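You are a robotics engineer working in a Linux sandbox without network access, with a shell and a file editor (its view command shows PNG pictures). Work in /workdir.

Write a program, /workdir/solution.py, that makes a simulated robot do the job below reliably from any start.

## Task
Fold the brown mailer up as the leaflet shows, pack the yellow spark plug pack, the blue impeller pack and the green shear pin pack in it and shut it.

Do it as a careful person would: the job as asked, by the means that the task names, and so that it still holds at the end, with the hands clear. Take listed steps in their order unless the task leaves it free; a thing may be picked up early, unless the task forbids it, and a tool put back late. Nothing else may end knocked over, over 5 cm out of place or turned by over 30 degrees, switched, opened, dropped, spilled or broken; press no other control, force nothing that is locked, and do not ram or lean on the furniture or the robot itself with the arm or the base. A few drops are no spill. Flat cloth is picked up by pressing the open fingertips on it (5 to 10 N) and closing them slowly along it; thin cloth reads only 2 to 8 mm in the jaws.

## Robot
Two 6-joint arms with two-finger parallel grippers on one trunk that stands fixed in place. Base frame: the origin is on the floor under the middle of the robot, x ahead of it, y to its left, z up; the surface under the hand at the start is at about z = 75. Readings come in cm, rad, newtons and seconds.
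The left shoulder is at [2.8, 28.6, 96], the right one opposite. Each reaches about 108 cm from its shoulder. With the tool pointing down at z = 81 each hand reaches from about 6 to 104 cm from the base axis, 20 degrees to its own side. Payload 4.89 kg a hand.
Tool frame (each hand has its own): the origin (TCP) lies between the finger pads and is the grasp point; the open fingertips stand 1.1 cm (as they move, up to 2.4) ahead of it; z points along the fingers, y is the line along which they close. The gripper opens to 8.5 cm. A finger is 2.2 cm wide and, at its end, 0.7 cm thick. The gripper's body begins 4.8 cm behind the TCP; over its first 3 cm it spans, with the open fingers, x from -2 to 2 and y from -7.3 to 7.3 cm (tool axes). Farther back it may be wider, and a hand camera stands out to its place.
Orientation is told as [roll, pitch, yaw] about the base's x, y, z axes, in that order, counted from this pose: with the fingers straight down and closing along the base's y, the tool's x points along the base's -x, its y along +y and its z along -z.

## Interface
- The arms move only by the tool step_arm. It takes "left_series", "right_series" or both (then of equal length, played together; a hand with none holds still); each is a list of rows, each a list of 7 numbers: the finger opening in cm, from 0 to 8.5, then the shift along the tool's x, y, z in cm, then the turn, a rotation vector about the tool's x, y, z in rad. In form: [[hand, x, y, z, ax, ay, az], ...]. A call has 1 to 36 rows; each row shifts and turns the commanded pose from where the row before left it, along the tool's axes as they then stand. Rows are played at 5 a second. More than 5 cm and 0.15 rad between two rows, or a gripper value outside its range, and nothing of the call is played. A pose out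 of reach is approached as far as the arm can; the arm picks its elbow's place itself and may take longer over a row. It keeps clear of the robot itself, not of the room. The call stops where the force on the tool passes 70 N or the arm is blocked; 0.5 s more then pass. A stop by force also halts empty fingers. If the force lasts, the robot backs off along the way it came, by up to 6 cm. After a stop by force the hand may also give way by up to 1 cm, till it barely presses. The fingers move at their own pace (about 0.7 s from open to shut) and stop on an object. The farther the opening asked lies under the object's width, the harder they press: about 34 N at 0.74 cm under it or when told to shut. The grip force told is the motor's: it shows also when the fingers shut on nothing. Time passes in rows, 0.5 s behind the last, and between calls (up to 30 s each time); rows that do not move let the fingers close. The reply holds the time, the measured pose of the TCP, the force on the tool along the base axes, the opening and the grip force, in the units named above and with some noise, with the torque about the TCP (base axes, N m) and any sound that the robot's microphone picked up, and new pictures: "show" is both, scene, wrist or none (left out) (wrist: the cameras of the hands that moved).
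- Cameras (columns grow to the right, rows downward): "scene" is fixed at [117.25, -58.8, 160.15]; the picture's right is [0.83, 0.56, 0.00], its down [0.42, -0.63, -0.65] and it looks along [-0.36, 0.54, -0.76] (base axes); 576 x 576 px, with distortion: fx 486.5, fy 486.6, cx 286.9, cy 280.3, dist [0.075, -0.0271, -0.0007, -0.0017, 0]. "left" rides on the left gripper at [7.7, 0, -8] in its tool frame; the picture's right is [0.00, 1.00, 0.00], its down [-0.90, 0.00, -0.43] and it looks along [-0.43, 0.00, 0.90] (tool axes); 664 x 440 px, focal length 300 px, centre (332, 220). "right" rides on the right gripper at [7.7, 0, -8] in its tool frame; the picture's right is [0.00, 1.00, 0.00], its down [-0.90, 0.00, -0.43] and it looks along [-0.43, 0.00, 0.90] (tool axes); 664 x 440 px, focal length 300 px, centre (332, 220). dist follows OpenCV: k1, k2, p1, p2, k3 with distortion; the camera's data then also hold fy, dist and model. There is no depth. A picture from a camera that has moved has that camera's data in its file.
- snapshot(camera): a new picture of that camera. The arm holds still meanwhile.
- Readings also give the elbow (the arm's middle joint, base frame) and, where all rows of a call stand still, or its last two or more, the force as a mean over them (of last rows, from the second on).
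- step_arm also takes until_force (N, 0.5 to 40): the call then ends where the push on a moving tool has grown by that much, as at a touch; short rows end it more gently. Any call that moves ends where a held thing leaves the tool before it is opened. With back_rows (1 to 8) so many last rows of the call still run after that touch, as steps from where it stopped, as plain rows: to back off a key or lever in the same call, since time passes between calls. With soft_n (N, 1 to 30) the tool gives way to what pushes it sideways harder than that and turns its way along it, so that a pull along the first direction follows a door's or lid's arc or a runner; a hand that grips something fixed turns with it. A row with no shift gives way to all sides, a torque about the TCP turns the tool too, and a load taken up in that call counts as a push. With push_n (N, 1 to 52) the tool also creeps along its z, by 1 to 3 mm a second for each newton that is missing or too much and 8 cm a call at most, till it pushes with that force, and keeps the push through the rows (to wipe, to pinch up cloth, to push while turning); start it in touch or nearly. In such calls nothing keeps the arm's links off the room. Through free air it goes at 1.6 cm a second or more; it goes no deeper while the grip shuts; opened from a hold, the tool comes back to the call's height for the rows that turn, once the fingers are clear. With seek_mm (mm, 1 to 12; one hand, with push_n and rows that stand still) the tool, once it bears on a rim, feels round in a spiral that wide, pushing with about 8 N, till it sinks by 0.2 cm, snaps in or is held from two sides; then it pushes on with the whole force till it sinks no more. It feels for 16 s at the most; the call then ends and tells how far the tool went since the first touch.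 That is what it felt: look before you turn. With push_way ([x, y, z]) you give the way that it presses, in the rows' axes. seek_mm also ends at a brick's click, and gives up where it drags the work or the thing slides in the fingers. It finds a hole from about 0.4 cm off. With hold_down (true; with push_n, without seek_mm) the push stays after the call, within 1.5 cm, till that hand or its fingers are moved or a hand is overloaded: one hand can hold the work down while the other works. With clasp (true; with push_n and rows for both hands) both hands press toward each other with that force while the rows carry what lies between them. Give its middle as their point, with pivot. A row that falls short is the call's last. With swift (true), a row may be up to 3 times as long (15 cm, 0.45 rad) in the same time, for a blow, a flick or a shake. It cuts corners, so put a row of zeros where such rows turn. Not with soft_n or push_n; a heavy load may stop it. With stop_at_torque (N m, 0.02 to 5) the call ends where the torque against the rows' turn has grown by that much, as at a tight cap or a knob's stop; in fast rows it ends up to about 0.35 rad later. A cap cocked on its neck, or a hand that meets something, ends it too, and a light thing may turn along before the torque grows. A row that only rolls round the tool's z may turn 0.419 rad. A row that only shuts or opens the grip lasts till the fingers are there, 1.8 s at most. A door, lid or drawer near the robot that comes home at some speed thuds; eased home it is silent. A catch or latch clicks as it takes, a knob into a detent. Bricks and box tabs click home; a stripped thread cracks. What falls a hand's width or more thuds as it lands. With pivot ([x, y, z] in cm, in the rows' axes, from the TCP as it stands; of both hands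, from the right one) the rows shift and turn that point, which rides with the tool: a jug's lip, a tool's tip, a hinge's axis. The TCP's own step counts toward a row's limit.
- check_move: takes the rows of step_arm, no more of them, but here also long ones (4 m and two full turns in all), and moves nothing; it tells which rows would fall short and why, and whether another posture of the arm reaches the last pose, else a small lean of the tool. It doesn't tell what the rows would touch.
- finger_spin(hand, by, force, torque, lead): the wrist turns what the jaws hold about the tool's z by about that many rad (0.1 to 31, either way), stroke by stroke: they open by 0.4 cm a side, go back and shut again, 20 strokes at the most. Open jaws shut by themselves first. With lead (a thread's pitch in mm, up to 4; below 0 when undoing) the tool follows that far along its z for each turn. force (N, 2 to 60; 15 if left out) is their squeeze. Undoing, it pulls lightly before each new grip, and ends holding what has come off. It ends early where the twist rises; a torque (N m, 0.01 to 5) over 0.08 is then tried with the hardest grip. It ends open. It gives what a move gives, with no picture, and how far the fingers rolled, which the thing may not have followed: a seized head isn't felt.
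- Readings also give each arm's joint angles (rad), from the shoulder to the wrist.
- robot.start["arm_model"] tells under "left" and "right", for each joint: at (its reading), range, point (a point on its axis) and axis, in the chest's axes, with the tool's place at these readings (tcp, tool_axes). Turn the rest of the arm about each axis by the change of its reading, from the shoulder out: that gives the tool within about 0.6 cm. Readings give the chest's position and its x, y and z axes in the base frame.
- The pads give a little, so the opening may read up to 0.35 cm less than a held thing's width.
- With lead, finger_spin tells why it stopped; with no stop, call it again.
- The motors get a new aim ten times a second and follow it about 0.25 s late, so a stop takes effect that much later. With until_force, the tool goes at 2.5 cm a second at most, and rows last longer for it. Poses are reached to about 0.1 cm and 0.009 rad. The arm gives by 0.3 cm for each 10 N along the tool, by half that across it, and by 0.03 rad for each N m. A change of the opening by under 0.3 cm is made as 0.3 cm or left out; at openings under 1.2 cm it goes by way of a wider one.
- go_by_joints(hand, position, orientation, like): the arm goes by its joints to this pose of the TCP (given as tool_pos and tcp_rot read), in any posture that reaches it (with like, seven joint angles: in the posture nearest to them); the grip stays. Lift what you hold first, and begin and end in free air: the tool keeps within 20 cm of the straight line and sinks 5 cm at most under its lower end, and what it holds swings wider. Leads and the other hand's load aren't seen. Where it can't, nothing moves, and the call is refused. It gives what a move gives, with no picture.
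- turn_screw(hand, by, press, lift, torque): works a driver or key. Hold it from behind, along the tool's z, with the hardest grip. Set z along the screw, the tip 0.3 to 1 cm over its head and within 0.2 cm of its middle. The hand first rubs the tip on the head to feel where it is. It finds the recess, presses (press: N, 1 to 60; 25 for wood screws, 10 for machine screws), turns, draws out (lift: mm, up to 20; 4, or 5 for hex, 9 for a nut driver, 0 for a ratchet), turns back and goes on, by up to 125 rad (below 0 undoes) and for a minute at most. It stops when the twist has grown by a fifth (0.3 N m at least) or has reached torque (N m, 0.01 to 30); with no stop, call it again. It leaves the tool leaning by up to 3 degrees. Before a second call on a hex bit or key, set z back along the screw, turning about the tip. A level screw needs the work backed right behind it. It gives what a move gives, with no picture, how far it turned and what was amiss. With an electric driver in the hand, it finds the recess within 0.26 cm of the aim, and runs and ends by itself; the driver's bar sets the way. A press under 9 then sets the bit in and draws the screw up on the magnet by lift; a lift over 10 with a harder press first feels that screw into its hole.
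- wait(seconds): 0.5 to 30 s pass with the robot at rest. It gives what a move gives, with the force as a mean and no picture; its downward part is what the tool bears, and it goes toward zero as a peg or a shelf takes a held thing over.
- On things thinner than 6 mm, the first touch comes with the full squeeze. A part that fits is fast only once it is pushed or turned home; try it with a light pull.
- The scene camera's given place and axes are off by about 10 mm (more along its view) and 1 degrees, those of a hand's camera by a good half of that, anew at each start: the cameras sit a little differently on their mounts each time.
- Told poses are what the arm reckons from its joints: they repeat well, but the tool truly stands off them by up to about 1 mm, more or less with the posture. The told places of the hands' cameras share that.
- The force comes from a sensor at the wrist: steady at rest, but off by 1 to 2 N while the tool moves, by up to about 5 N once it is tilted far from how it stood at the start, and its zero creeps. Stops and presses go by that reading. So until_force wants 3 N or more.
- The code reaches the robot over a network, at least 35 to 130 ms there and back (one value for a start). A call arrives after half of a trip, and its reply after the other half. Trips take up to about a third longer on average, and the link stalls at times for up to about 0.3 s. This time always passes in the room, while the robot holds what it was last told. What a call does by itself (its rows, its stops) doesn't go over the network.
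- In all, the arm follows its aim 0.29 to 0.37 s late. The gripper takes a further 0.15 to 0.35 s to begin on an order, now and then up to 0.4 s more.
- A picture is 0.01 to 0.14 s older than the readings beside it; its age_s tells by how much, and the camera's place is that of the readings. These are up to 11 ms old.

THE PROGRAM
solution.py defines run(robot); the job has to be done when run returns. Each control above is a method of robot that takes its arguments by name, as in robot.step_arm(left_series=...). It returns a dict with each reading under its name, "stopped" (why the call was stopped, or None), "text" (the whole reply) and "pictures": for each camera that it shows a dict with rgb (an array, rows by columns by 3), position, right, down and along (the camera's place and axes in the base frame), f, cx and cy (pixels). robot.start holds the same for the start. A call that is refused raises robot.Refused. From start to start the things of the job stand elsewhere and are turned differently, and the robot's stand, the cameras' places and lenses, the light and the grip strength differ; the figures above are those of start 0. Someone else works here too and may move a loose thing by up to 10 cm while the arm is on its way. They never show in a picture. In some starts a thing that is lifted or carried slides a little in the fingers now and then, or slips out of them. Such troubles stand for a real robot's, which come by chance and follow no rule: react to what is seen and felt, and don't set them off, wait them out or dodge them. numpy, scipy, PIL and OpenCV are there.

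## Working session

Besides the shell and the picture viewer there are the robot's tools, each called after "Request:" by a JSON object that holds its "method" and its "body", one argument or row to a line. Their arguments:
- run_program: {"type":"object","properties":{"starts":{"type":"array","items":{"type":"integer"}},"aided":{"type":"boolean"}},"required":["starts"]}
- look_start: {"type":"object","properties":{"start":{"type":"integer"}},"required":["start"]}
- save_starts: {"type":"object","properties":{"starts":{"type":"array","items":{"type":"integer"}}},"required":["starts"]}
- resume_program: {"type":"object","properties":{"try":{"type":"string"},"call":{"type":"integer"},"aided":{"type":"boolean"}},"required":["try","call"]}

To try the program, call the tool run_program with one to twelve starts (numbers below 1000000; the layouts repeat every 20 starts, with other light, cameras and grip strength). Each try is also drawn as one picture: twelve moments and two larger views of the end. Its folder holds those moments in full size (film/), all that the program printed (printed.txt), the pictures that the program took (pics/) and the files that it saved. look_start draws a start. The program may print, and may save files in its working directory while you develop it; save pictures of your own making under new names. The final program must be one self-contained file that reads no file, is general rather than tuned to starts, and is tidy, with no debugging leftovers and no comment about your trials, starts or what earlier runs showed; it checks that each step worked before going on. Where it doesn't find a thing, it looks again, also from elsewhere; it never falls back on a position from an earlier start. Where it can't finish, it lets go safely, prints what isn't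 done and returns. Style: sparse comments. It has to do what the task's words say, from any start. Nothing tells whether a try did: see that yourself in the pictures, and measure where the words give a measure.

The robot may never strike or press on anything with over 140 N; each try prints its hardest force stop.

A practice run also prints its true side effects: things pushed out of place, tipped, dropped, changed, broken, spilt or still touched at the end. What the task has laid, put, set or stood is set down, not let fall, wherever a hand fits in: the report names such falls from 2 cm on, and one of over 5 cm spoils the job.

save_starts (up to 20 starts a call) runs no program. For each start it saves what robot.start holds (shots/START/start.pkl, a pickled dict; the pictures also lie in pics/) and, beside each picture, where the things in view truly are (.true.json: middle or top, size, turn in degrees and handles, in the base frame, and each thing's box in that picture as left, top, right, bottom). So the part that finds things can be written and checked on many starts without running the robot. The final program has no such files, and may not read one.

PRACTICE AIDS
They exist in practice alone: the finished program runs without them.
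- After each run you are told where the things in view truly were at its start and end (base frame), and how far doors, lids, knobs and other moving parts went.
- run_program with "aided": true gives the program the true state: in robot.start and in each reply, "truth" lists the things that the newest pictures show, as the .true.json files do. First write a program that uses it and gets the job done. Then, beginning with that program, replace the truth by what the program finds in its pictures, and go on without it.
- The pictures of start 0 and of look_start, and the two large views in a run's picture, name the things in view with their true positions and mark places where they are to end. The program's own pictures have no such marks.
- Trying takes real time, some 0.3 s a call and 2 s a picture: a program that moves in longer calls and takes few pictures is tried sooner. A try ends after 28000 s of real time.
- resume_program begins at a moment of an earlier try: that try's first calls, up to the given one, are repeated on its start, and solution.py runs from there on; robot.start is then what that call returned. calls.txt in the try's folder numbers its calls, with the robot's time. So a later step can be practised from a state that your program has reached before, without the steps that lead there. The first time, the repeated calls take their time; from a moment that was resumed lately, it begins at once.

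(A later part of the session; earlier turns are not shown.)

```bash
cd /workdir && wc -l src/*.py && cat src/d_room.py
```

```text
   42 src/a_head.py
  311 src/b_see.py
  144 src/c_arms.py
  222 src/d_job.py
  117 src/d_room.py
  222 src/e_fold.py
  290 src/f_shut.py
 1348 total


# ---------------------------------------------------------------- making room

def pinching(leaflet, up, gap):
    """The pose astride the leaflet's top edge, with the fingertips that far up the sheet."""
    (turn, origin), = LEAFLET.frames(leaflet)
    R = turn @ np.column_stack([U, Z, -V])
    return origin + turn @ V * up - R[:, 2] * tip_length(0), R, gap


class Clearing(Bench):
    HIGH = TABLE + 37

    def prepare(self):
        """Where the blank lies far off or faces away, sets the leaflet aside and brings the blank round."""
        for askew in 60, *[15] * 9:
            self.survey()
            if self.state['x'] < 72 and abs(wrap(self.state['yaw'] + 90)) < askew:
                return
            self.rise()
            if self.home or not self.set_leaflet_aside():
                self.bring_round()
        raise Trouble('the flat mailer does not come round')

    def rise(self):
        self.move({k: [self.raised(k), self.above(62, self.state['y'] + 6 - 24 * k), 2] for k in HAND})

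    def raised(self, k):
        return moved(self.arms.aim[k], Z * max(0, self.HIGH - self.arms.aim[k][0][2]))

    def above(self, x, y, camera=180):
        return vec(x, y, self.HIGH), tool(camera), 0

    def search_leaflet(self):
        """Its rough pose, from all cameras and, if need be, from several places."""
        spread = {'x': 3, 'y': 3, 'yaw': 8, **{('scene', i): 1.2 for i in range(6)}}
        for x, y in (70, -25), (60, -55), (45, -25), (70, -50):
            views = self.arms.overview()
            state, agree, share = find(views, LEAFLET, {'x': 65, 'y': -20}, 54, 3, range(0, 360, 15), spread)
            if agree > 70 and share > 0.7:
                return {name: state[name] for name in ('x', 'y', 'yaw')}
            self.go(1, self.raised(1), self.above(x, y), 2)
        raise Trouble('the leaflet is not in sight')

    def find_leaflet(self, near):
        """Its exact pose, from over its foot."""
        for _ in range(3):
            self.go(1, self.above(near['x'], near['y'], near['yaw'] + 90), 2)
            state, agree, share = fit([self.arms.view('right')], LEAFLET, near, {'x': 3, 'y': 3, 'yaw': 8})
            if agree > 40 and share > 0.75:
                return state
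            near = self.search_leaflet()
        raise Trouble('the leaflet does not look as expected')

    def set_leaflet_aside(self):
        """Stands it on free table to the right if it is nearer than the blank; returns whether it was."""
        rough = self.search_leaflet()
        if rough['x'] > self.state['x']:
            return False
        self.home = self.find_leaflet(rough)
        x, y, yaw = self.room([(-22, 22, -2, 18)], 66, self.state['y'] - 48, 180)
        self.aside = self.carry_leaflet(self.home, {'x': x, 'y': y, 'yaw': yaw})
        return True

    def carry_leaflet(self, state, goal):
        """Takes the leaflet by its top edge and carries it just over the table, till it is seen at the goal."""
        for _ in range(5):
            way = [{name: value + share * wrap(goal[name] - value) for name, value in state.items()}
                   for share in np.linspace(0, 1, 9)]
            try:
                self.go(1, pinching(state, 35, 6), 1, pinching(state, 31.5, 6), 1)
                require(not self.go(1, pinching(state, 27.2, 6), step=0.5, until_force=5), 'a finger met the leaflet')
                require(0.12 < self.arms.set_gap(1, 0) < 0.7, 'the leaflet is not in the fingers')
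                self.go(1, *[moved(pinching(pose, 27.2, 0), Z * 1.2) for pose in way], 2, step=1.5, carrying=True)
                self.go(1, pinching(goal, 27.2, 0), step=0.3, until_force=4, carrying=True)
            except Trouble as trouble:
                print(trouble)
            self.arms.relax(1, 5)
            self.go(1, self.arms.drawn_back(1, 6), step=2)
            state = self.find_leaflet(goal)
            if all(abs(wrap(state[name] - goal[name])) < limit for name, limit in (('x', 1.5), ('y', 1.5), ('yaw', 6))):
                self.go(1, self.above(62, -40))
                return state
        raise Trouble('the leaflet does not get to its place')

    def bring_round(self):
        """Draws the blank near under one hand or, once it is there, spins it by fingertips at opposite edges."""
        middle, spin = self.point(V * 5), wrap(-90 - self.state['yaw'])
        x, y, _ = self.room([(-26, 26, -9, 9), (-20, 20, -20, 20), (-9, 9, -26, 26)], 56, middle[1] - 2, -90)
        way, R = vec(x, y, TABLE) - middle, tool(180 - self.state['yaw'])
        if np.linalg.norm(way) > 5:
            hands, way, spin = [1], 1.15 * way, 0
            self.press(1, *self.local(middle + 4 * unit(way))[:2], R, (0, 0, 22))
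        else:
            sense, strokes = np.sign(spin), []
            for pair in ((20, -7.4), (-20, 7.4)), ((10.5, 26.5), (-17.4, -8.5)):
                spots = sorted([vec(u * sense, v, 0) for u, v in pair], key=lambda spot: self.point(spot)[1])
                dx, dy, _ = self.axes @ (spots[1] - spots[0])
                strokes.append((58 - sense * (np.degrees(np.arctan2(dy, dx)) - 100), spots))
            stroke, spots = max(strokes, key=lambda entry: entry[0] * (entry[0] < 116))
            hands, way, spin = HAND, 0 * way, sense * min(abs(spin) + 2, stroke)
            for k, (u, v, _) in zip(HAND, spots):
                self.press(k, u, v, R, (0, 0, 10), level=0)
        self.move({k: [(middle + share * way + rot(Z, share * spin) @ (p - middle), *rest)
                       for share in np.linspace(0, 1, 35)[1:]] + [2] for k in hands for p, *rest in [self.arms.aim[k]]})
        self.move({k: [moved(self.arms.aim[k], Z * 7)] for k in hands})

    def put_leaflet_back(self):
        """Where the box has come too near its place, the leaflet stands a little farther back."""
        back, home = heading(self.home['yaw'] + 90), vec(self.home['x'], self.home['y'], TABLE)
        short = 2.5 + max((self.point((u, v, 0)) - home) @ back for u in (-10.5, 10.5) for v in (-6.3, 6.3))
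        require(short < 4.5, 'the box stands where the leaflet was')
        x, y, _ = home + back * np.clip(short, 0, 3)
        self.rise()
        self.carry_leaflet(self.find_leaflet(self.aside), {**self.home, 'x': x, 'y': y})
        self.home = None
```

```bash
cd /workdir && cat src/d_job.py
```

```text
# ---------------------------------------------------------------- finding and holding the mailer

FLAT = dict(x=65.0, y=0.0, yaw=-90.0, z=0.0, roll=0.0, **dict.fromkeys(Mailer.HINGES, 0.0))


def angles(hinge, low, high, step=6):
    return [{hinge: angle} for angle in range(low, high + 1, step)]


def hinged(origin, out, up, r, deg):
    """The point at r along a panel that has turned from out toward up, and the normal of its outer face."""
    c, s = np.cos(np.radians(deg)), np.sin(np.radians(deg))
    return origin + r * (out * c + up * s), out * s - up * c


def require(condition, trouble):
    if not condition:
        raise Trouble(trouble)


class Bench:
    def __init__(self, robot):
        self.robot, self.arms = robot, Arms(robot)
        self.go, self.move = self.arms.go, self.arms.move
        self.state, self.doubts, self.packs, self.packer = dict(FLAT), [], {}, 1
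        self.free = self.place = self.holder = self.picked = self.home = self.aside = None

    @property
    def axes(self):
        return rot(Z, self.state['yaw'])

    def point(self, local):
        return vec(self.state['x'], self.state['y'], TABLE) + self.axes @ local

    def local(self, point):
        return (point - self.point((0, 0, 0))) @ self.axes

    def is_inside(self, point):
        return np.all(abs(self.local(point)[:2]) < (10, 6))

    def at(self, tips, R, gap=0.0, opening=None):
        """The pose with the middle of the fingertips, when they are gap apart, at that place in the mailer's frame."""
        return self.point(tips - R[:, 2] * tip_length(gap)), self.axes @ R, gap if opening is None else opening

    def touching(self, R, point, normal):
        tips = point + normal * (CARD / 2 + tip_extent(R, normal))
        return self.at(np.maximum(tips, (-np.inf, -np.inf, 0.15 + tip_extent(R, Z))), R)

    def parked(self, k):
        return self.at((26 * k, -4, 20), tool())

    def tips(self, k):
        p, R = self.arms.pose(k)
        return self.local(p + R[:, 2] * tip_length(self.arms.gap(k)))

    def force(self, k):
        return self.arms.force(k) @ self.axes

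    def survey(self):
        for x, y in (55, 22), (75, 22), (45, 45), (60, 30):
            if self.calibrate(self.arms.overview()):
                return
            self.move({k: [(vec(x, -k * y, TABLE + 32), tool(180), 0), 2] for k in HAND})
        raise Trouble('the flat mailer is not in sight')

    def calibrate(self, overview):
        """Finds the blank, and from three more views a hand how its camera really sits; maps table and packs."""
        spread = {'x': 3, 'y': 3, 'yaw': 8, **{(camera, i): 0.6 for camera in HAND.values() for i in range(6)}}
        rough, agree, share = find(overview, MAILER, FLAT, 54, 3, range(-180, 180, 10),
                                   {**spread, **{('scene', i): 1.2 for i in range(6)}})
        if agree < 120 or share < 0.75:
            return False
        self.state, views = {**FLAT, 'x': min(rough['x'], 72), 'y': rough['y']}, []
        for u, v, z, turned, lean in (17, -3, 25, False, 0), (16, 4, 22, True, 0), (24, -2, 14, False, 45):
            self.move({k: [self.at((u * k, v, z), outward(k) if turned else tool(lean_u=lean * k)), 2] for k in HAND})
            views += [self.arms.view(camera) for camera in HAND.values()]
        state = fit(views, MAILER, {name: rough[name] for name in FLAT}, spread)[0]
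        if any(fit([view], MAILER, state, {'x': 0.01}, [3])[2] < 0.75 for view in views):
            return False
        for camera in HAND.values():
            self.arms.mounts[camera] += [state.pop((camera, i)) for i in range(6)]
        self.state = state
        views += [view for view in overview if view.camera != 'scene']
        free = morph(sum(sample(view.table, view.project(GRID, {})) for view in views) > 0, cv2.MORPH_OPEN, 3)
        blank = np.zeros(free.shape, np.uint8)
        for corners in MAILER.posed(MAILER.corners, state):
            cv2.fillConvexPoly(blank, cv2.convexHull(np.int32(np.round(corners - GRID[0, 0])[:, 1::-1])), 1)
        self.free = morph(free | morph(blank, cv2.MORPH_DILATE, 3), cv2.MORPH_CLOSE, 3)
        for pack in GREEN, YELLOW, BLUE:
            self.packs[pack] = self.spot(pack, views, {**state, 'z': BOARD}, 54) or self.packs.get(pack)
        self.packer = -1 if sum(seen['y'] - state['y'] for seen in self.packs.values() if seen) > 0 else 1
        return True

    def spot(self, pack, views, near, reach):
        """The pack's pose within reach of near, on the board, the table or the mailer's base; None if not seen."""
        state = {'x': near['x'], 'y': near['y'], 'z': near['z'], 'yaw': 0}
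        spread = {'x': 1, 'y': 1, 'yaw': 15, 'z': 0.05}
        state = find(views, pack, state, reach, 1.5, range(0, 180, 30), spread)[0]
        place = vec(state['x'], state['y'], TABLE)
        cell = np.clip(np.round(place - GRID[0, 0])[:2].astype(int), 0, np.array(self.free.shape) - 1)
        level = CARD if self.is_inside(place) else 0 if self.free[tuple(cell)] else BOARD
        state, agree, share = fit(views, pack, {**state, 'z': level}, spread)
        return state if agree > 18 and share > 0.4 else None

    def room(self, areas, x, y, yaw):
        """The pose near this one in which these areas (u0, u1, v0, v1) of the mailer's frame lie on free table."""
        local = (GRID[:101, :101] - GRID[50, 50]) @ rot(Z, yaw)
        u, v = local[..., 0], local[..., 1]
        needed = np.any([(u >= u0) & (u <= u1) & (v >= v0) & (v <= v1) for u0, u1, v0, v1 in areas], 0)
        cost = cv2.filter2D(np.float32(~self.free), -1, np.float32(needed))
        cost += 0.4 * (GRID[..., 0] - x) ** 2 + 0.1 * (GRID[..., 1] - y) ** 2
        return (*GRID[np.unravel_index(cost.argmin(), cost.shape)][:2], yaw)

    def look(self, hands, doubts=()):
        """Fits the mailer to new pictures from these hands; each doubt lists the ways some hinges may stand."""
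        self.move({k: [1] for k in hands})
        views = [self.arms.view(HAND[k]).against(self.free) for k in hands]

        def refit(state):
            hinges = {hinge: 2 if abs(state[hinge]) > 5 else 1 for hinge in Mailer.HINGES}
            hinges.update({hinge: 4 for options in doubts for hinge in options[0]})
            return fit(views, MAILER, state, {'x': 0.8, 'y': 0.8, 'yaw': 3, **hinges})

        for displaced in False, True:
            state = self.state
            if displaced:
                yaws = state['yaw'] + np.arange(-40, 41, 8)
                state = find(views, MAILER, state, 14, 2, yaws, {'x': 1, 'y': 1, 'yaw': 4})[0]
            state, agree, share = refit(state)
            for _ in range(2 if doubts else 0):
                for options in doubts:
                    state = choose(views, state, options)
                state, agree, share = refit(state)
            if agree > 30 and share > 0.72:
                self.state = state
                return views
        raise Trouble('the mailer does not look as expected')

    def press(self, k, u, v, R, force, gap=0, level=CARD):
        """Holds the card down at (u, v) so that it bears on the hand with about that force."""
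        height, force = level + 0.05 + 1.1 * abs(R[2, 0]), self.axes @ force
        self.go(k, self.at((u, v, level + 8.7), R, gap), self.at((u, v, height + 0.9), R, gap),
                self.at((u, v, height + 0.1), R, gap), 2)
        zero = self.arms.force(k)
        self.go(k, moved(self.arms.aim[k], -force[2] / 30 * vec(0.15, 0, 1)), 2, step=0.35)
        self.go(k, moved(self.arms.aim[k], (self.arms.force(k) - zero - force) / 30), 2)
        require(self.arms.force(k)[2] - zero[2] > force[2] / 2, 'the card is not held down')

    def lift_off(self, k, by=10):
        self.go(k, (self.arms.pose(k)[0], *self.arms.aim[k][1:]), self.arms.drawn_back(k, by))

    def grip(self, k):
        """Takes the front wall from above; only then the other hand lets go of it."""
        if self.holder == k and self.arms.gap(k) > 0.15:
            return
        self.go(k, self.at((16 * k, -6.3, 14), outward(k, 20), 4))
        if self.holder != -k:
            self.look([k])
        self.go(k, self.at((6.8 * k, -6.3, 10), outward(k, 20), 4))
        self.clasp(k)
        if self.holder == -k:
            self.release()
            self.go(-k, self.at((-20 * k, -6, 14), tool(lean_u=-45 * k)))
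        self.holder = k

    def clasp(self, k):
        self.go(k, self.at((4.5 * k, -6.15, 3), outward(k, 20), 4), 1, step=1.5)
        require(0.15 < self.arms.set_gap(k, 0) < 0.7, 'the front wall is not in the fingers')
        self.state['front wall'] = 90

    def release(self):
        k, self.holder = self.holder, None
        self.arms.set_gap(k, 3.5)
        self.go(k, self.arms.drawn_back(k, 7))

    def slide(self, x, y, last):
        """Draws the mailer to that place by its front wall, and then turns it to that yaw."""
        p, R, _ = self.arms.aim[self.holder]
        p, R, route = self.local(p), self.axes.T @ R, []
        self.state.update(x=x, y=y)
        for yaw in np.linspace(self.state['yaw'], last, 2 + int(abs(self.state['yaw'] - last) / 10)):
            self.state['yaw'] = yaw
            route.append((self.point(p), self.axes @ R, 0))
        self.go(self.holder, *route, step=2, turn=0.08)

    def tilt(self, side, about, deg):
        """The holder rolls the mailer about a line that far off its middle, to raise this side; returns its pose."""
        options = [{'roll': side * t, 'z': about * np.sin(np.radians(t))} for t in np.linspace(0, deg, 7)]
        for _ in range(3):
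            p, R, _ = level = self.arms.aim[self.holder]
            turn, pivot = rot(self.axes @ -V, side * deg), self.point(-U * side * about)
            self.go(self.holder, (pivot + turn @ (p - pivot), turn @ R, 0), 2, step=1)
            view = self.arms.view(HAND[side]).against(self.free)
            if abs(choose([view], {**self.state, **options[-1]}, options)['roll']) > 0.7 * deg:
                return level
            self.lower(level, regrip=True)
            self.look([side])
        raise Trouble('the mailer slips in the fingers')

    def lower(self, level, regrip=False):
        if self.go(self.holder, level, step=1, until_force=10) or regrip:
            self.arms.set_gap(self.holder, 4)
            self.clasp(self.holder)

    def withdraw(self):
        """Sets down a held pack, unloads the card, and takes the hands clear; the holder goes last."""
        if self.picked and self.arms.holds(k := self.packer):
            above = [moved(pose, Z * (TABLE + 13 - pose[0][2])) for pose in (self.arms.aim[k], self.picked)]
            self.go(k, *above, moved(self.picked, Z * 4))
            self.go(k, moved(self.picked, -Z * 0.3), step=0.3, until_force=4)
        self.picked = None
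        for k in sorted(HAND, key=lambda k: (k == self.holder, self.arms.force(k)[2] > 8)):
            self.arms.relax(k, min(self.arms.gap(k) + 2, 8.5) if self.arms.gap(k) > 0.15 else 0)
            if self.tips(k)[2] < 19 or abs(self.tips(k)[0]) < 20:
                back = self.arms.drawn_back(k, 8)
                if not self.arms.reaches({k: [back]}):
                    back = moved(self.arms.aim[k], Z * 8)
                self.go(k, back, moved(back, Z * max(0, TABLE + 22 - back[0][2])), step=1.5)
        self.holder = None
        self.move({k: [self.parked(k)] for k in HAND})
```

```bash
cd /workdir && cat src/c_arms.py
```

```text
# ---------------------------------------------------------------- the arms

def tip_length(gap):
    """How far the fingertips stand ahead of the TCP at this opening."""
    return np.sqrt(5.75 ** 2 - (gap / 2 - 0.55) ** 2) - 3.3


def tip_extent(R, way):
    return 1.1 * abs(R[:, 0] @ way) + 0.7 * abs(R[:, 1] @ way)


def tool(camera=-90, lean_u=0, lean_v=0):
    """Tool axes: pointing down with the camera toward that heading, then the wrist leant toward u and v."""
    x = heading(camera)
    R = np.column_stack([x, np.cross(-Z, x), -Z])
    lean = np.hypot(lean_u, lean_v)
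    return rot((-lean_v, lean_u, 0), lean) @ R if lean > 1e-6 else R


def outward(k, lean=0):
    return tool(90 - 90 * k, lean * k)


def moved(pose, shift=(0, 0, 0), gap=None):
    return pose[0] + shift, pose[1], pose[2] if gap is None else gap


def trace(start, route, step, turn):
    """One pose (position, axes, opening) a row; a number in the route stands for so many rows at rest."""
    path = []
    for goal in route:
        if isinstance(goal, int):
            path += [start] * goal
            continue
        shift, spin = goal[0] - start[0], Rotation.from_matrix(start[1].T @ goal[1]).as_rotvec()
        n = int(np.ceil(max(np.linalg.norm(shift) / step, np.linalg.norm(spin) / turn, 1) - 1e-6))
        path += [(start[0] + shift * i / n, start[1] @ Rotation.from_rotvec(spin * i / n).as_matrix(), goal[2])
                 for i in range(1, n + 1)]
        start = goal
    return path


def rows(start, path):
    return [[float(np.clip(b[2], 0, 8.5)), *(a[1].T @ (b[0] - a[0])).tolist(),
             *Rotation.from_matrix(a[1].T @ b[1]).as_rotvec().tolist()] for a, b in zip([start] + path, path)]


def padded(paths):
    count = max(map(len, paths.values()))
    return {k: path + path[-1:] * (count - len(path)) for k, path in paths.items()}, count


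class Arms:
    """The hands are 1 (right) and -1 (left), like the sides of the mailer."""

    def __init__(self, robot):
        self.robot, self.reply, self.clicks = robot, robot.start, 0
        self.mounts = {camera: np.zeros(6) for camera in ('scene', 'left', 'right')}
        self.tints = {camera: np.zeros((80, 80)) for camera in self.mounts}
        self.aim = {k: (*self.pose(k), self.gap(k)) for k in HAND}

    def pose(self, k):
        turn = Rotation.from_euler('xyz', self.reply[HAND[k] + '_tcp_rot']).as_matrix()
        return np.array(self.reply[HAND[k] + '_tool_pos'], float), turn @ np.diag([-1.0, 1, -1])

    def force(self, k):
        return np.array(self.reply[HAND[k] + '_contact_force'], float)

    def gap(self, k):
        return float(np.clip(self.reply[HAND[k] + '_finger_gap'], 0, 8.5))

    def holds(self, k):
        """Whether a pack keeps the fingers wider than they were told."""
        return self.gap(k) > self.aim[k][2] + 0.35

    def note(self, reply):
        self.reply = reply
        self.clicks += sum(sounds.count('click') for sounds in re.findall('heard:.*', reply['text']))

    def sync(self, k):
        self.aim[k] = (*self.pose(k), self.aim[k][2])

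    def move(self, routes, step=4.0, turn=0.14, carrying=False, **options):
        """Plays the hands' routes together. Returns whether that ended early, at a touch that was asked for."""
        paths, count = padded({k: trace(self.aim[k], route, step, turn) for k, route in routes.items()})
        for first in range(0, count, 36):
            series = {HAND[k] + '_series': rows(self.aim[k], path[first:first + 36]) for k, path in paths.items()}
            self.note(self.robot.step_arm(**series, **options))
            stopped = self.reply['stopped'] or ''
            row = re.search(r'row (\d+)', stopped)
            last = min(first + (int(row[1]) if row else 36), count) - 1
            self.aim.update({k: path[last] for k, path in paths.items()})
            if stopped:
                for k in HAND:
                    self.sync(k)
                if 'as was asked' in stopped:
                    return True
                if 'held thing left' in stopped and (not carrying or all(map(self.holds, paths))):
                    return self.move({k: path[last:] for k, path in paths.items()}, step, turn, carrying, **options)
                raise Trouble(stopped)
            for k in paths:
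                if f'{HAND[k]} hand out of reach' in self.reply['text'] and self.astray(k) > 0.6:
                    self.sync(k)
                    raise Trouble(f'the {HAND[k]} hand does not reach')
        for k in paths:
            if np.linalg.norm(self.force(k)) < 3 and self.astray(k) > 0.3:
                self.sync(k)
        return False

    def astray(self, k):
        """How far the hand stands off its aim, beyond what the force on it accounts for."""
        (p, R), (q, Q, _) = self.pose(k), self.aim[k]
        turned = Rotation.from_matrix(R.T @ Q).magnitude()
        return max(np.linalg.norm(p - q), 12 * turned) - np.linalg.norm(self.force(k)) / 20

    def reaches(self, routes):
        series = {HAND[k] + '_series': rows(self.aim[k], path) for k, path in padded(routes)[0].items()}
        return 'fall short' not in self.robot.check_move(**series)['text']

    def go(self, k, *route, **options):
        return self.move({k: route}, **options)

    def set_gap(self, k, gap):
        self.go(k, moved(self.aim[k], gap=gap))
        return self.gap(k)

    def relax(self, k, gap):
        """Takes the load off the hand where it stands, and sets its opening."""
        self.go(k, (self.pose(k)[0], self.aim[k][1], gap))

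    def drawn_back(self, k, by):
        return moved(self.aim[k], -by * self.aim[k][1][:, 2])

    def wait(self, seconds):
        self.note(self.robot.wait(seconds=seconds))

    def view(self, camera, reply=None):
        picture = (reply or self.robot.snapshot(camera=camera))['pictures'][camera]
        return View(camera, picture, self.mounts[camera], self.tints[camera])

    def overview(self):
        return [self.view(camera, self.reply is self.robot.start and self.reply) for camera in self.mounts]
```

```bash
cd /workdir && cat src/e_fold.py
```

```text
# ---------------------------------------------------------------- folding
# A crease keeps about 0.6 of the bend at which it is held for some seconds, so loose panels are bent far past square.

class Folding(Clearing):
    def arc(self, R, origin, out, r, first, last, step=8):
        return [self.touching(R, *hinged(origin, out, Z, r, deg))
                for deg in np.linspace(first, last, int(np.ceil(abs(last - first) / step)) + 1)]

    def front_wall(self):
        self.doubts = [angles('front wall', 0, 90)]
        side = 1 if self.state['yaw'] > -100 else -1
        for turn, k in product((0, 30, 55), (side, -side)):
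            R = rot(Z, turn * k) @ tool(lean_v=-30)
            if self.arms.reaches({
                    k: [self.at((4.5 * k, v, z), R) for v, z in ((-12, 10), (-16.5, 3), (-15.5, 0.7), (-3, 3))],
                    -k: [self.at((2 * k, 2, z), tool(lean_u=-30 * k)) for z in (12, 1)]}):
                break
        else:
            raise Trouble('the front wall is out of reach')
        leaning, watch = tool(lean_u=-30 * k), (10 * k, -12, 18)
        self.move({k: [self.at((18 * k, -12, 18), tool())], -k: [self.at((-2 * k, 2, 12), leaning)]})
        self.look([k, -k])
        self.press(-k, 2 * k, 2, leaning, (0, 7, 32))
        for force in 14, 15, 16.5, 18, None:
            self.go(k, self.at(watch, tool()))
            self.look([k], self.doubts)
            if self.state['front wall'] > 17:
                break
            require(force, 'the front wall does not come off the table')
            self.prise(k, force)
        crease = vec(4.5 * k, -6.15, 0.15)
        self.go(k, self.at((4.5 * k, -15.5, 3), R), self.at((4.5 * k, -14.5, 0.7), R), 1,
                *self.arc(R, crease, -V, 5, 8, 150), step=3)
        self.arms.wait(8)
        self.go(k, *self.arc(R, crease, -V, 5, 150, 75, 12), self.at((4 * k, -12, 10), R), self.at(watch, tool()))
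        self.state.update({'front wall': 85, 'left front ear': -8, 'right front ear': -8})
        self.look([k], self.doubts)
        require(self.state['front wall'] > 72, 'the front wall does not stand')
        self.lift_off(-k, 14)
        self.go(1, self.parked(1))

    def prise(self, k, force):
        """Presses a fingertip's side against the front wall's edge and lifts it by friction."""
        start = vec(3 * k, -14.3, 0)
        self.go(k, self.at(start + Z * 8, tool()), self.at(start + Z * 0.8, tool()), 1,
                self.at(start + Z * 0.3, tool()), 1)
        zero = self.force(k)
        for depth in 0.12, 0.24, 0.36, 0.48:
            self.go(k, self.at(start - Z * depth, tool()), 2)
            felt = self.force(k)[2] - zero[2]
            if felt > 1.8:
                break
        self.go(k, moved(self.arms.aim[k], Z * (felt / 30 + 0.04)))
        advance = 0.8
        for _ in range(7):
            half = self.axes @ V * advance / 2
            self.go(k, moved(self.arms.aim[k], half), moved(self.arms.aim[k], 2 * half), 2)
            felt = zero[1] - self.force(k)[1]
            if felt > 0.85 * force:
                break
            advance = min(0.35, (force - felt) / 24)
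        arm = vec(0, self.tips(k)[1] + 1.1 + 6.15, 0)
        route = [moved(self.arms.aim[k], self.axes @ (rot(-U, deg) @ arm - arm)) for deg in range(3, 46, 3)]
        route += [moved(route[-1], self.axes @ V * by) for by in (0.4, 0.8, 1.1)]
        self.go(k, *route, 2, self.at((4 * k, -15, 6.5), tool()))

    @staticmethod
    def behind(back=0):
        """The right hand's axes at the back panels; the slight turn keeps its forearm up off the packs."""
        return rot(-U, back) @ rot(Z, max(0, 10 - back / 2)) @ tool(lean_u=53)

    def sweep(self, *keys, step=6):
        """Poses of the right finger behind the back panels.

        A key holds their angle, the distance from the crease, u, the finger's lean back and how far it reaches past.
        """
        poses = []
        for a, b in zip(keys, keys[1:]):
            for deg, r, u, back, past in np.linspace(a, b, int(np.ceil(abs(b[0] - a[0]) / step)) + 1)[1:]:
                R = self.behind(back)
                point, normal = hinged(vec(u, 6.15, 0.15), V, Z, r, deg)
                poses.append(self.touching(R, point + R[:, 2] * (0, past, past), normal))
        return poses

    def back_wall(self):
        self.doubts = [angles('back wall', 0, 90), angles('lid', -6, 24)]
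        R = self.behind()
        self.grip(-1)
        y, yaw = np.clip(self.state['y'] + 2, -16, 18), np.interp(self.state['y'], (20, 32), (-90, -108))
        self.slide(*self.room([(-29, 29, -7, 12), (-17, 17, 12, 33), (17, 33, 20, 33)], 52, y, yaw))
        self.place = self.room([(-29, 29, -7, 12), (-20, 20, 12, 24)], 53, y, yaw)
        self.go(1, self.parked(1))
        self.look([1])
        level = self.tilt(1, 20, 9)
        self.go(1, self.at((16, 24, 10), R), self.at((11.2, 26.6, 5), R), self.at((10.9, 26.6, 0.8), R), 1,
                self.at((6.4, 25.9, 0.8), R), step=3)
        self.lower(level)
        self.release()

        # the crease is broken with the base held; for the full bend the holder makes way, to the left side flap
        self.press(-1, -4, -1.5, tool(lean_u=-30), (0, 0, 20))
        low, eased, high = (9, 19.8, 6.4, 0, 3), (24, 19.8, 6.4, 0, 3), (75, 19.5, 6.6, 10, 2.8)
        self.go(1, *self.sweep(low, eased, high), 5, *self.sweep(high, low, eased), step=2.5)
        self.lift_off(-1)
        self.go(-1, self.at((-19.5, 0, 12), outward(-1, 25), 8.5))
        self.state.update({'front wall': 84, 'back wall': 28})
        self.look([-1], self.doubts)
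        require(self.state['back wall'] > 18, 'the back wall does not lie on the finger')
        self.press(-1, -19.5, 0, outward(-1, 25), (0, 0, 25), 8.5)
        self.look([-1])

        def over(deg):
            return deg, 6.5, 8.2, 0, 0

        self.go(1, *self.sweep(eased, (55, 19.5, 6.4, 20, 3), (72, 19, 6.8, 38, 1), (73, 13, 7.5, 38, 0),
                               (76, 7.5, 8, 35, 0), (90, 6.5, 8.2, 22, 0), over(115), over(140)),
                *self.sweep(over(140), over(156), step=2), step=2.5)
        self.arms.wait(8)
        self.go(1, *self.sweep(over(156), over(115), (81, 7, 8.2, 28, 0)), self.at((19, 12, 9), self.behind(25)),
                self.at((26, -2, 20), tool(lean_u=55)))
        self.state.update({'back wall': 86, 'lid': 1, 'left back ear': -14, 'right back ear': -14})
        self.look([1], self.doubts)
        require(self.state['back wall'] > 74, 'the back wall does not stand')
        self.lift_off(-1)

    def ears(self, k):
        names = {end: f'{HAND[k]} {name} ear' for end, name in ((-1, 'front'), (1, 'back'))}
        self.doubts = [angles(name, -12, 90, 17) for name in names.values()]
        self.grip(-k)
        self.slide(*self.place)
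        self.look([k])
        for end, name in names.items():
            if self.state[name] < 72:
                self.ear(k, end)
                self.state[name] = 87
        self.go(k, self.at((17 * k, 0, 16), outward(k)))
        self.look([k], self.doubts)
        require(min(self.state[name] for name in names.values()) > 72, 'an ear is not folded in')

    def ear(self, k, end):
        R, first = rot(Z, -8 * k * end) @ tool(lean_u=47 * k), -52 if end > 0 else -40

        def at(deg, z):
            return self.touching(R, *hinged(vec(10 * k, 6.15 * end, z), U * k, -V * end, 4.9, deg))

        self.go(k, self.at((19 * k, 12 * end, 6), R), at(first, 3), 1,
                *[at(deg, np.interp(deg, (50, 152), (3, 1.7))) for deg in np.linspace(first + 12, 152, 17)], step=3)
        self.arms.wait(6)
        self.go(k, *[at(deg, np.interp(deg, (90, 152), (1, 1.7))) for deg in np.linspace(152, 78, 7)],
                self.at((15 * k, 0, 4), R), self.at((19 * k, 0, 6), R))

    def side_wall(self, k):
        outer, top, inner = names = [f'{HAND[k]} {name}' for name in ('outer wall', 'wall top', 'inner wall')]
        locked = dict(zip(names, (90, 82, 97)))
        sprung = [(deg, 0, 0) for deg in range(0, 60, 10)] + [(50, 20, 30), (50, 45, 40), (50, 58, 22), (50, 38, 66)]
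        self.doubts = [[locked] + [dict(zip(names, bends)) for bends in sprung]]
        out, R = U * k, tool(lean_u=45 * k)
        self.grip(-k)
        self.slide(*self.place)
        self.go(k, self.at((16 * k, -2, 18), tool()))
        self.look([k])
        if self.state[top] + self.state[inner] > 40:
            aside = moved(self.rolling(k, 64), self.axes @ out * 7)
            self.go(k, moved(aside, Z * 8), aside, *[self.rolling(k, deg) for deg in range(64, 89, 8)], step=2)
        else:
            self.go(k, self.at(out * 26 + Z * 12, R))
            about = 20 if self.state[f'{HAND[-k]} outer wall'] < 45 else 10.5
            level = self.state[outer] < 20 and self.tilt(k, about, np.degrees(6.6 / (about + 23.5)))
            self.go(k, self.at(out * 25.5 + Z * 1.9, R), 1, self.at(out * 21.5 + Z * 1.9, R), step=3)
            if level:
                self.lower(level)
            self.go(k, *self.arc(R, out * 10.33 + Z * 0.15, out, 10.2, 24, 88), 1)
            self.state.update(zip(names, (85, 6, 5)))
            self.look([k], [[{outer: 0}, {outer: 85}]])
            require(self.state[outer] > 60, 'the side flap did not come up')
            self.go(k, *[self.rolling(k, 2, gap) for gap in np.linspace(1, 8.2, 9)], 3,
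                    *[self.rolling(k, deg) for deg in range(8, 89, 8)])
        self.go(k, *[self.rolling(k, deg) for deg in range(92, 153, 4)], 1)
        self.lock(k)
        self.go(k, self.at((14 * k, -2, 16), tool()))
        self.state.update({**locked, 'front wall': 90, 'back wall': 88})
        self.state.update({f'{HAND[k]} {name} ear': 90 for name in ('front', 'back')})
        self.look([k], self.doubts)
        require(self.state[outer] > 80, 'the side wall does not stand')

    def astride(self, k, inner, lean, gap=None):
        """The inner fingertip at that point and, unless a gap is given, the outer pad on the outer wall."""
        across = U * k * np.cos(np.radians(lean)) - Z * np.sin(np.radians(lean))
        if gap is None:
            gap = (10.5 + 3.7 * np.sin(np.radians(max(0, -lean))) - inner[0] * k) / (across[0] * k)
        return self.at(inner + across * gap / 2, tool(lean_u=lean * k), gap)

    def rolling(self, k, deg, gap=8.2):
        """The pose that holds the outer wall upright and the inner wall bent over by deg."""
        top, _ = hinged(vec(10.33 * k, 0, 6.45), Z, -U * k, 0.67, min(deg * 0.8, 90))
        point, normal = hinged(top, Z, -U * k, np.interp(deg, (0, 45, 90, 130, 152), (4, 5.1, 5.1, 5.2, 5.4)), deg)
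        lean = np.interp(deg, (0, 60, 90, 120, 152), (45, 45, 35, 20, -8))
        inner = point + normal * (0.15 + 0.75 * max(0, np.cos(np.radians(deg + lean))))
        return self.astride(k, inner, lean, np.interp(deg, (72, 88), (gap, 7.6)) if deg < 90 else None)

    def lock(self, k):
        """Squeezes the inner wall home, with the hand leant so that its palm can then press the tabs in."""
        def at(u, z, lean_u, gap):
            return self.at((u * k, 1.5, z), rot(V, lean_u * k) @ tool(lean_v=-35), 1, gap)

        clicks = self.arms.clicks + 2
        self.go(k, *[self.astride(k, vec(u * k, 0, 2), -8) for u in np.linspace(7.4, 8.9, 4)])
        for squeeze in 0.75, 0, 0, 0:
            self.go(k, at(9.9, 2.4, -4, 2), at(10, 1.9, -4, 2), at(10.1, 1.9, -4, squeeze), 3,
                    at(10.4, 2, 0, squeeze), 4)
            if self.arms.gap(k) < 1:
                break
        require(0.7 < self.arms.gap(k) < 1.2, 'the inner wall is not down')
        for z, gap in (0.8, squeeze), *product((0.5, 0.1, -0.3), (1.3, 0.75)), (-0.6, 1.3), (-0.6, 0):
            if self.arms.clicks < clicks:
                self.go(k, at(10.4 if gap > 1 else 10.2, z, 0, gap), 4, step=0.25)
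        self.arms.relax(k, self.arms.aim[k][2])
        self.arms.set_gap(k, 2.5)
        self.go(k, at(10, 3, 0, 2.5), self.at((10 * k, 0, 10), tool(lean_v=-10), 2.5))
        require(self.arms.clicks >= clicks - 1, 'the tabs did not click')
```

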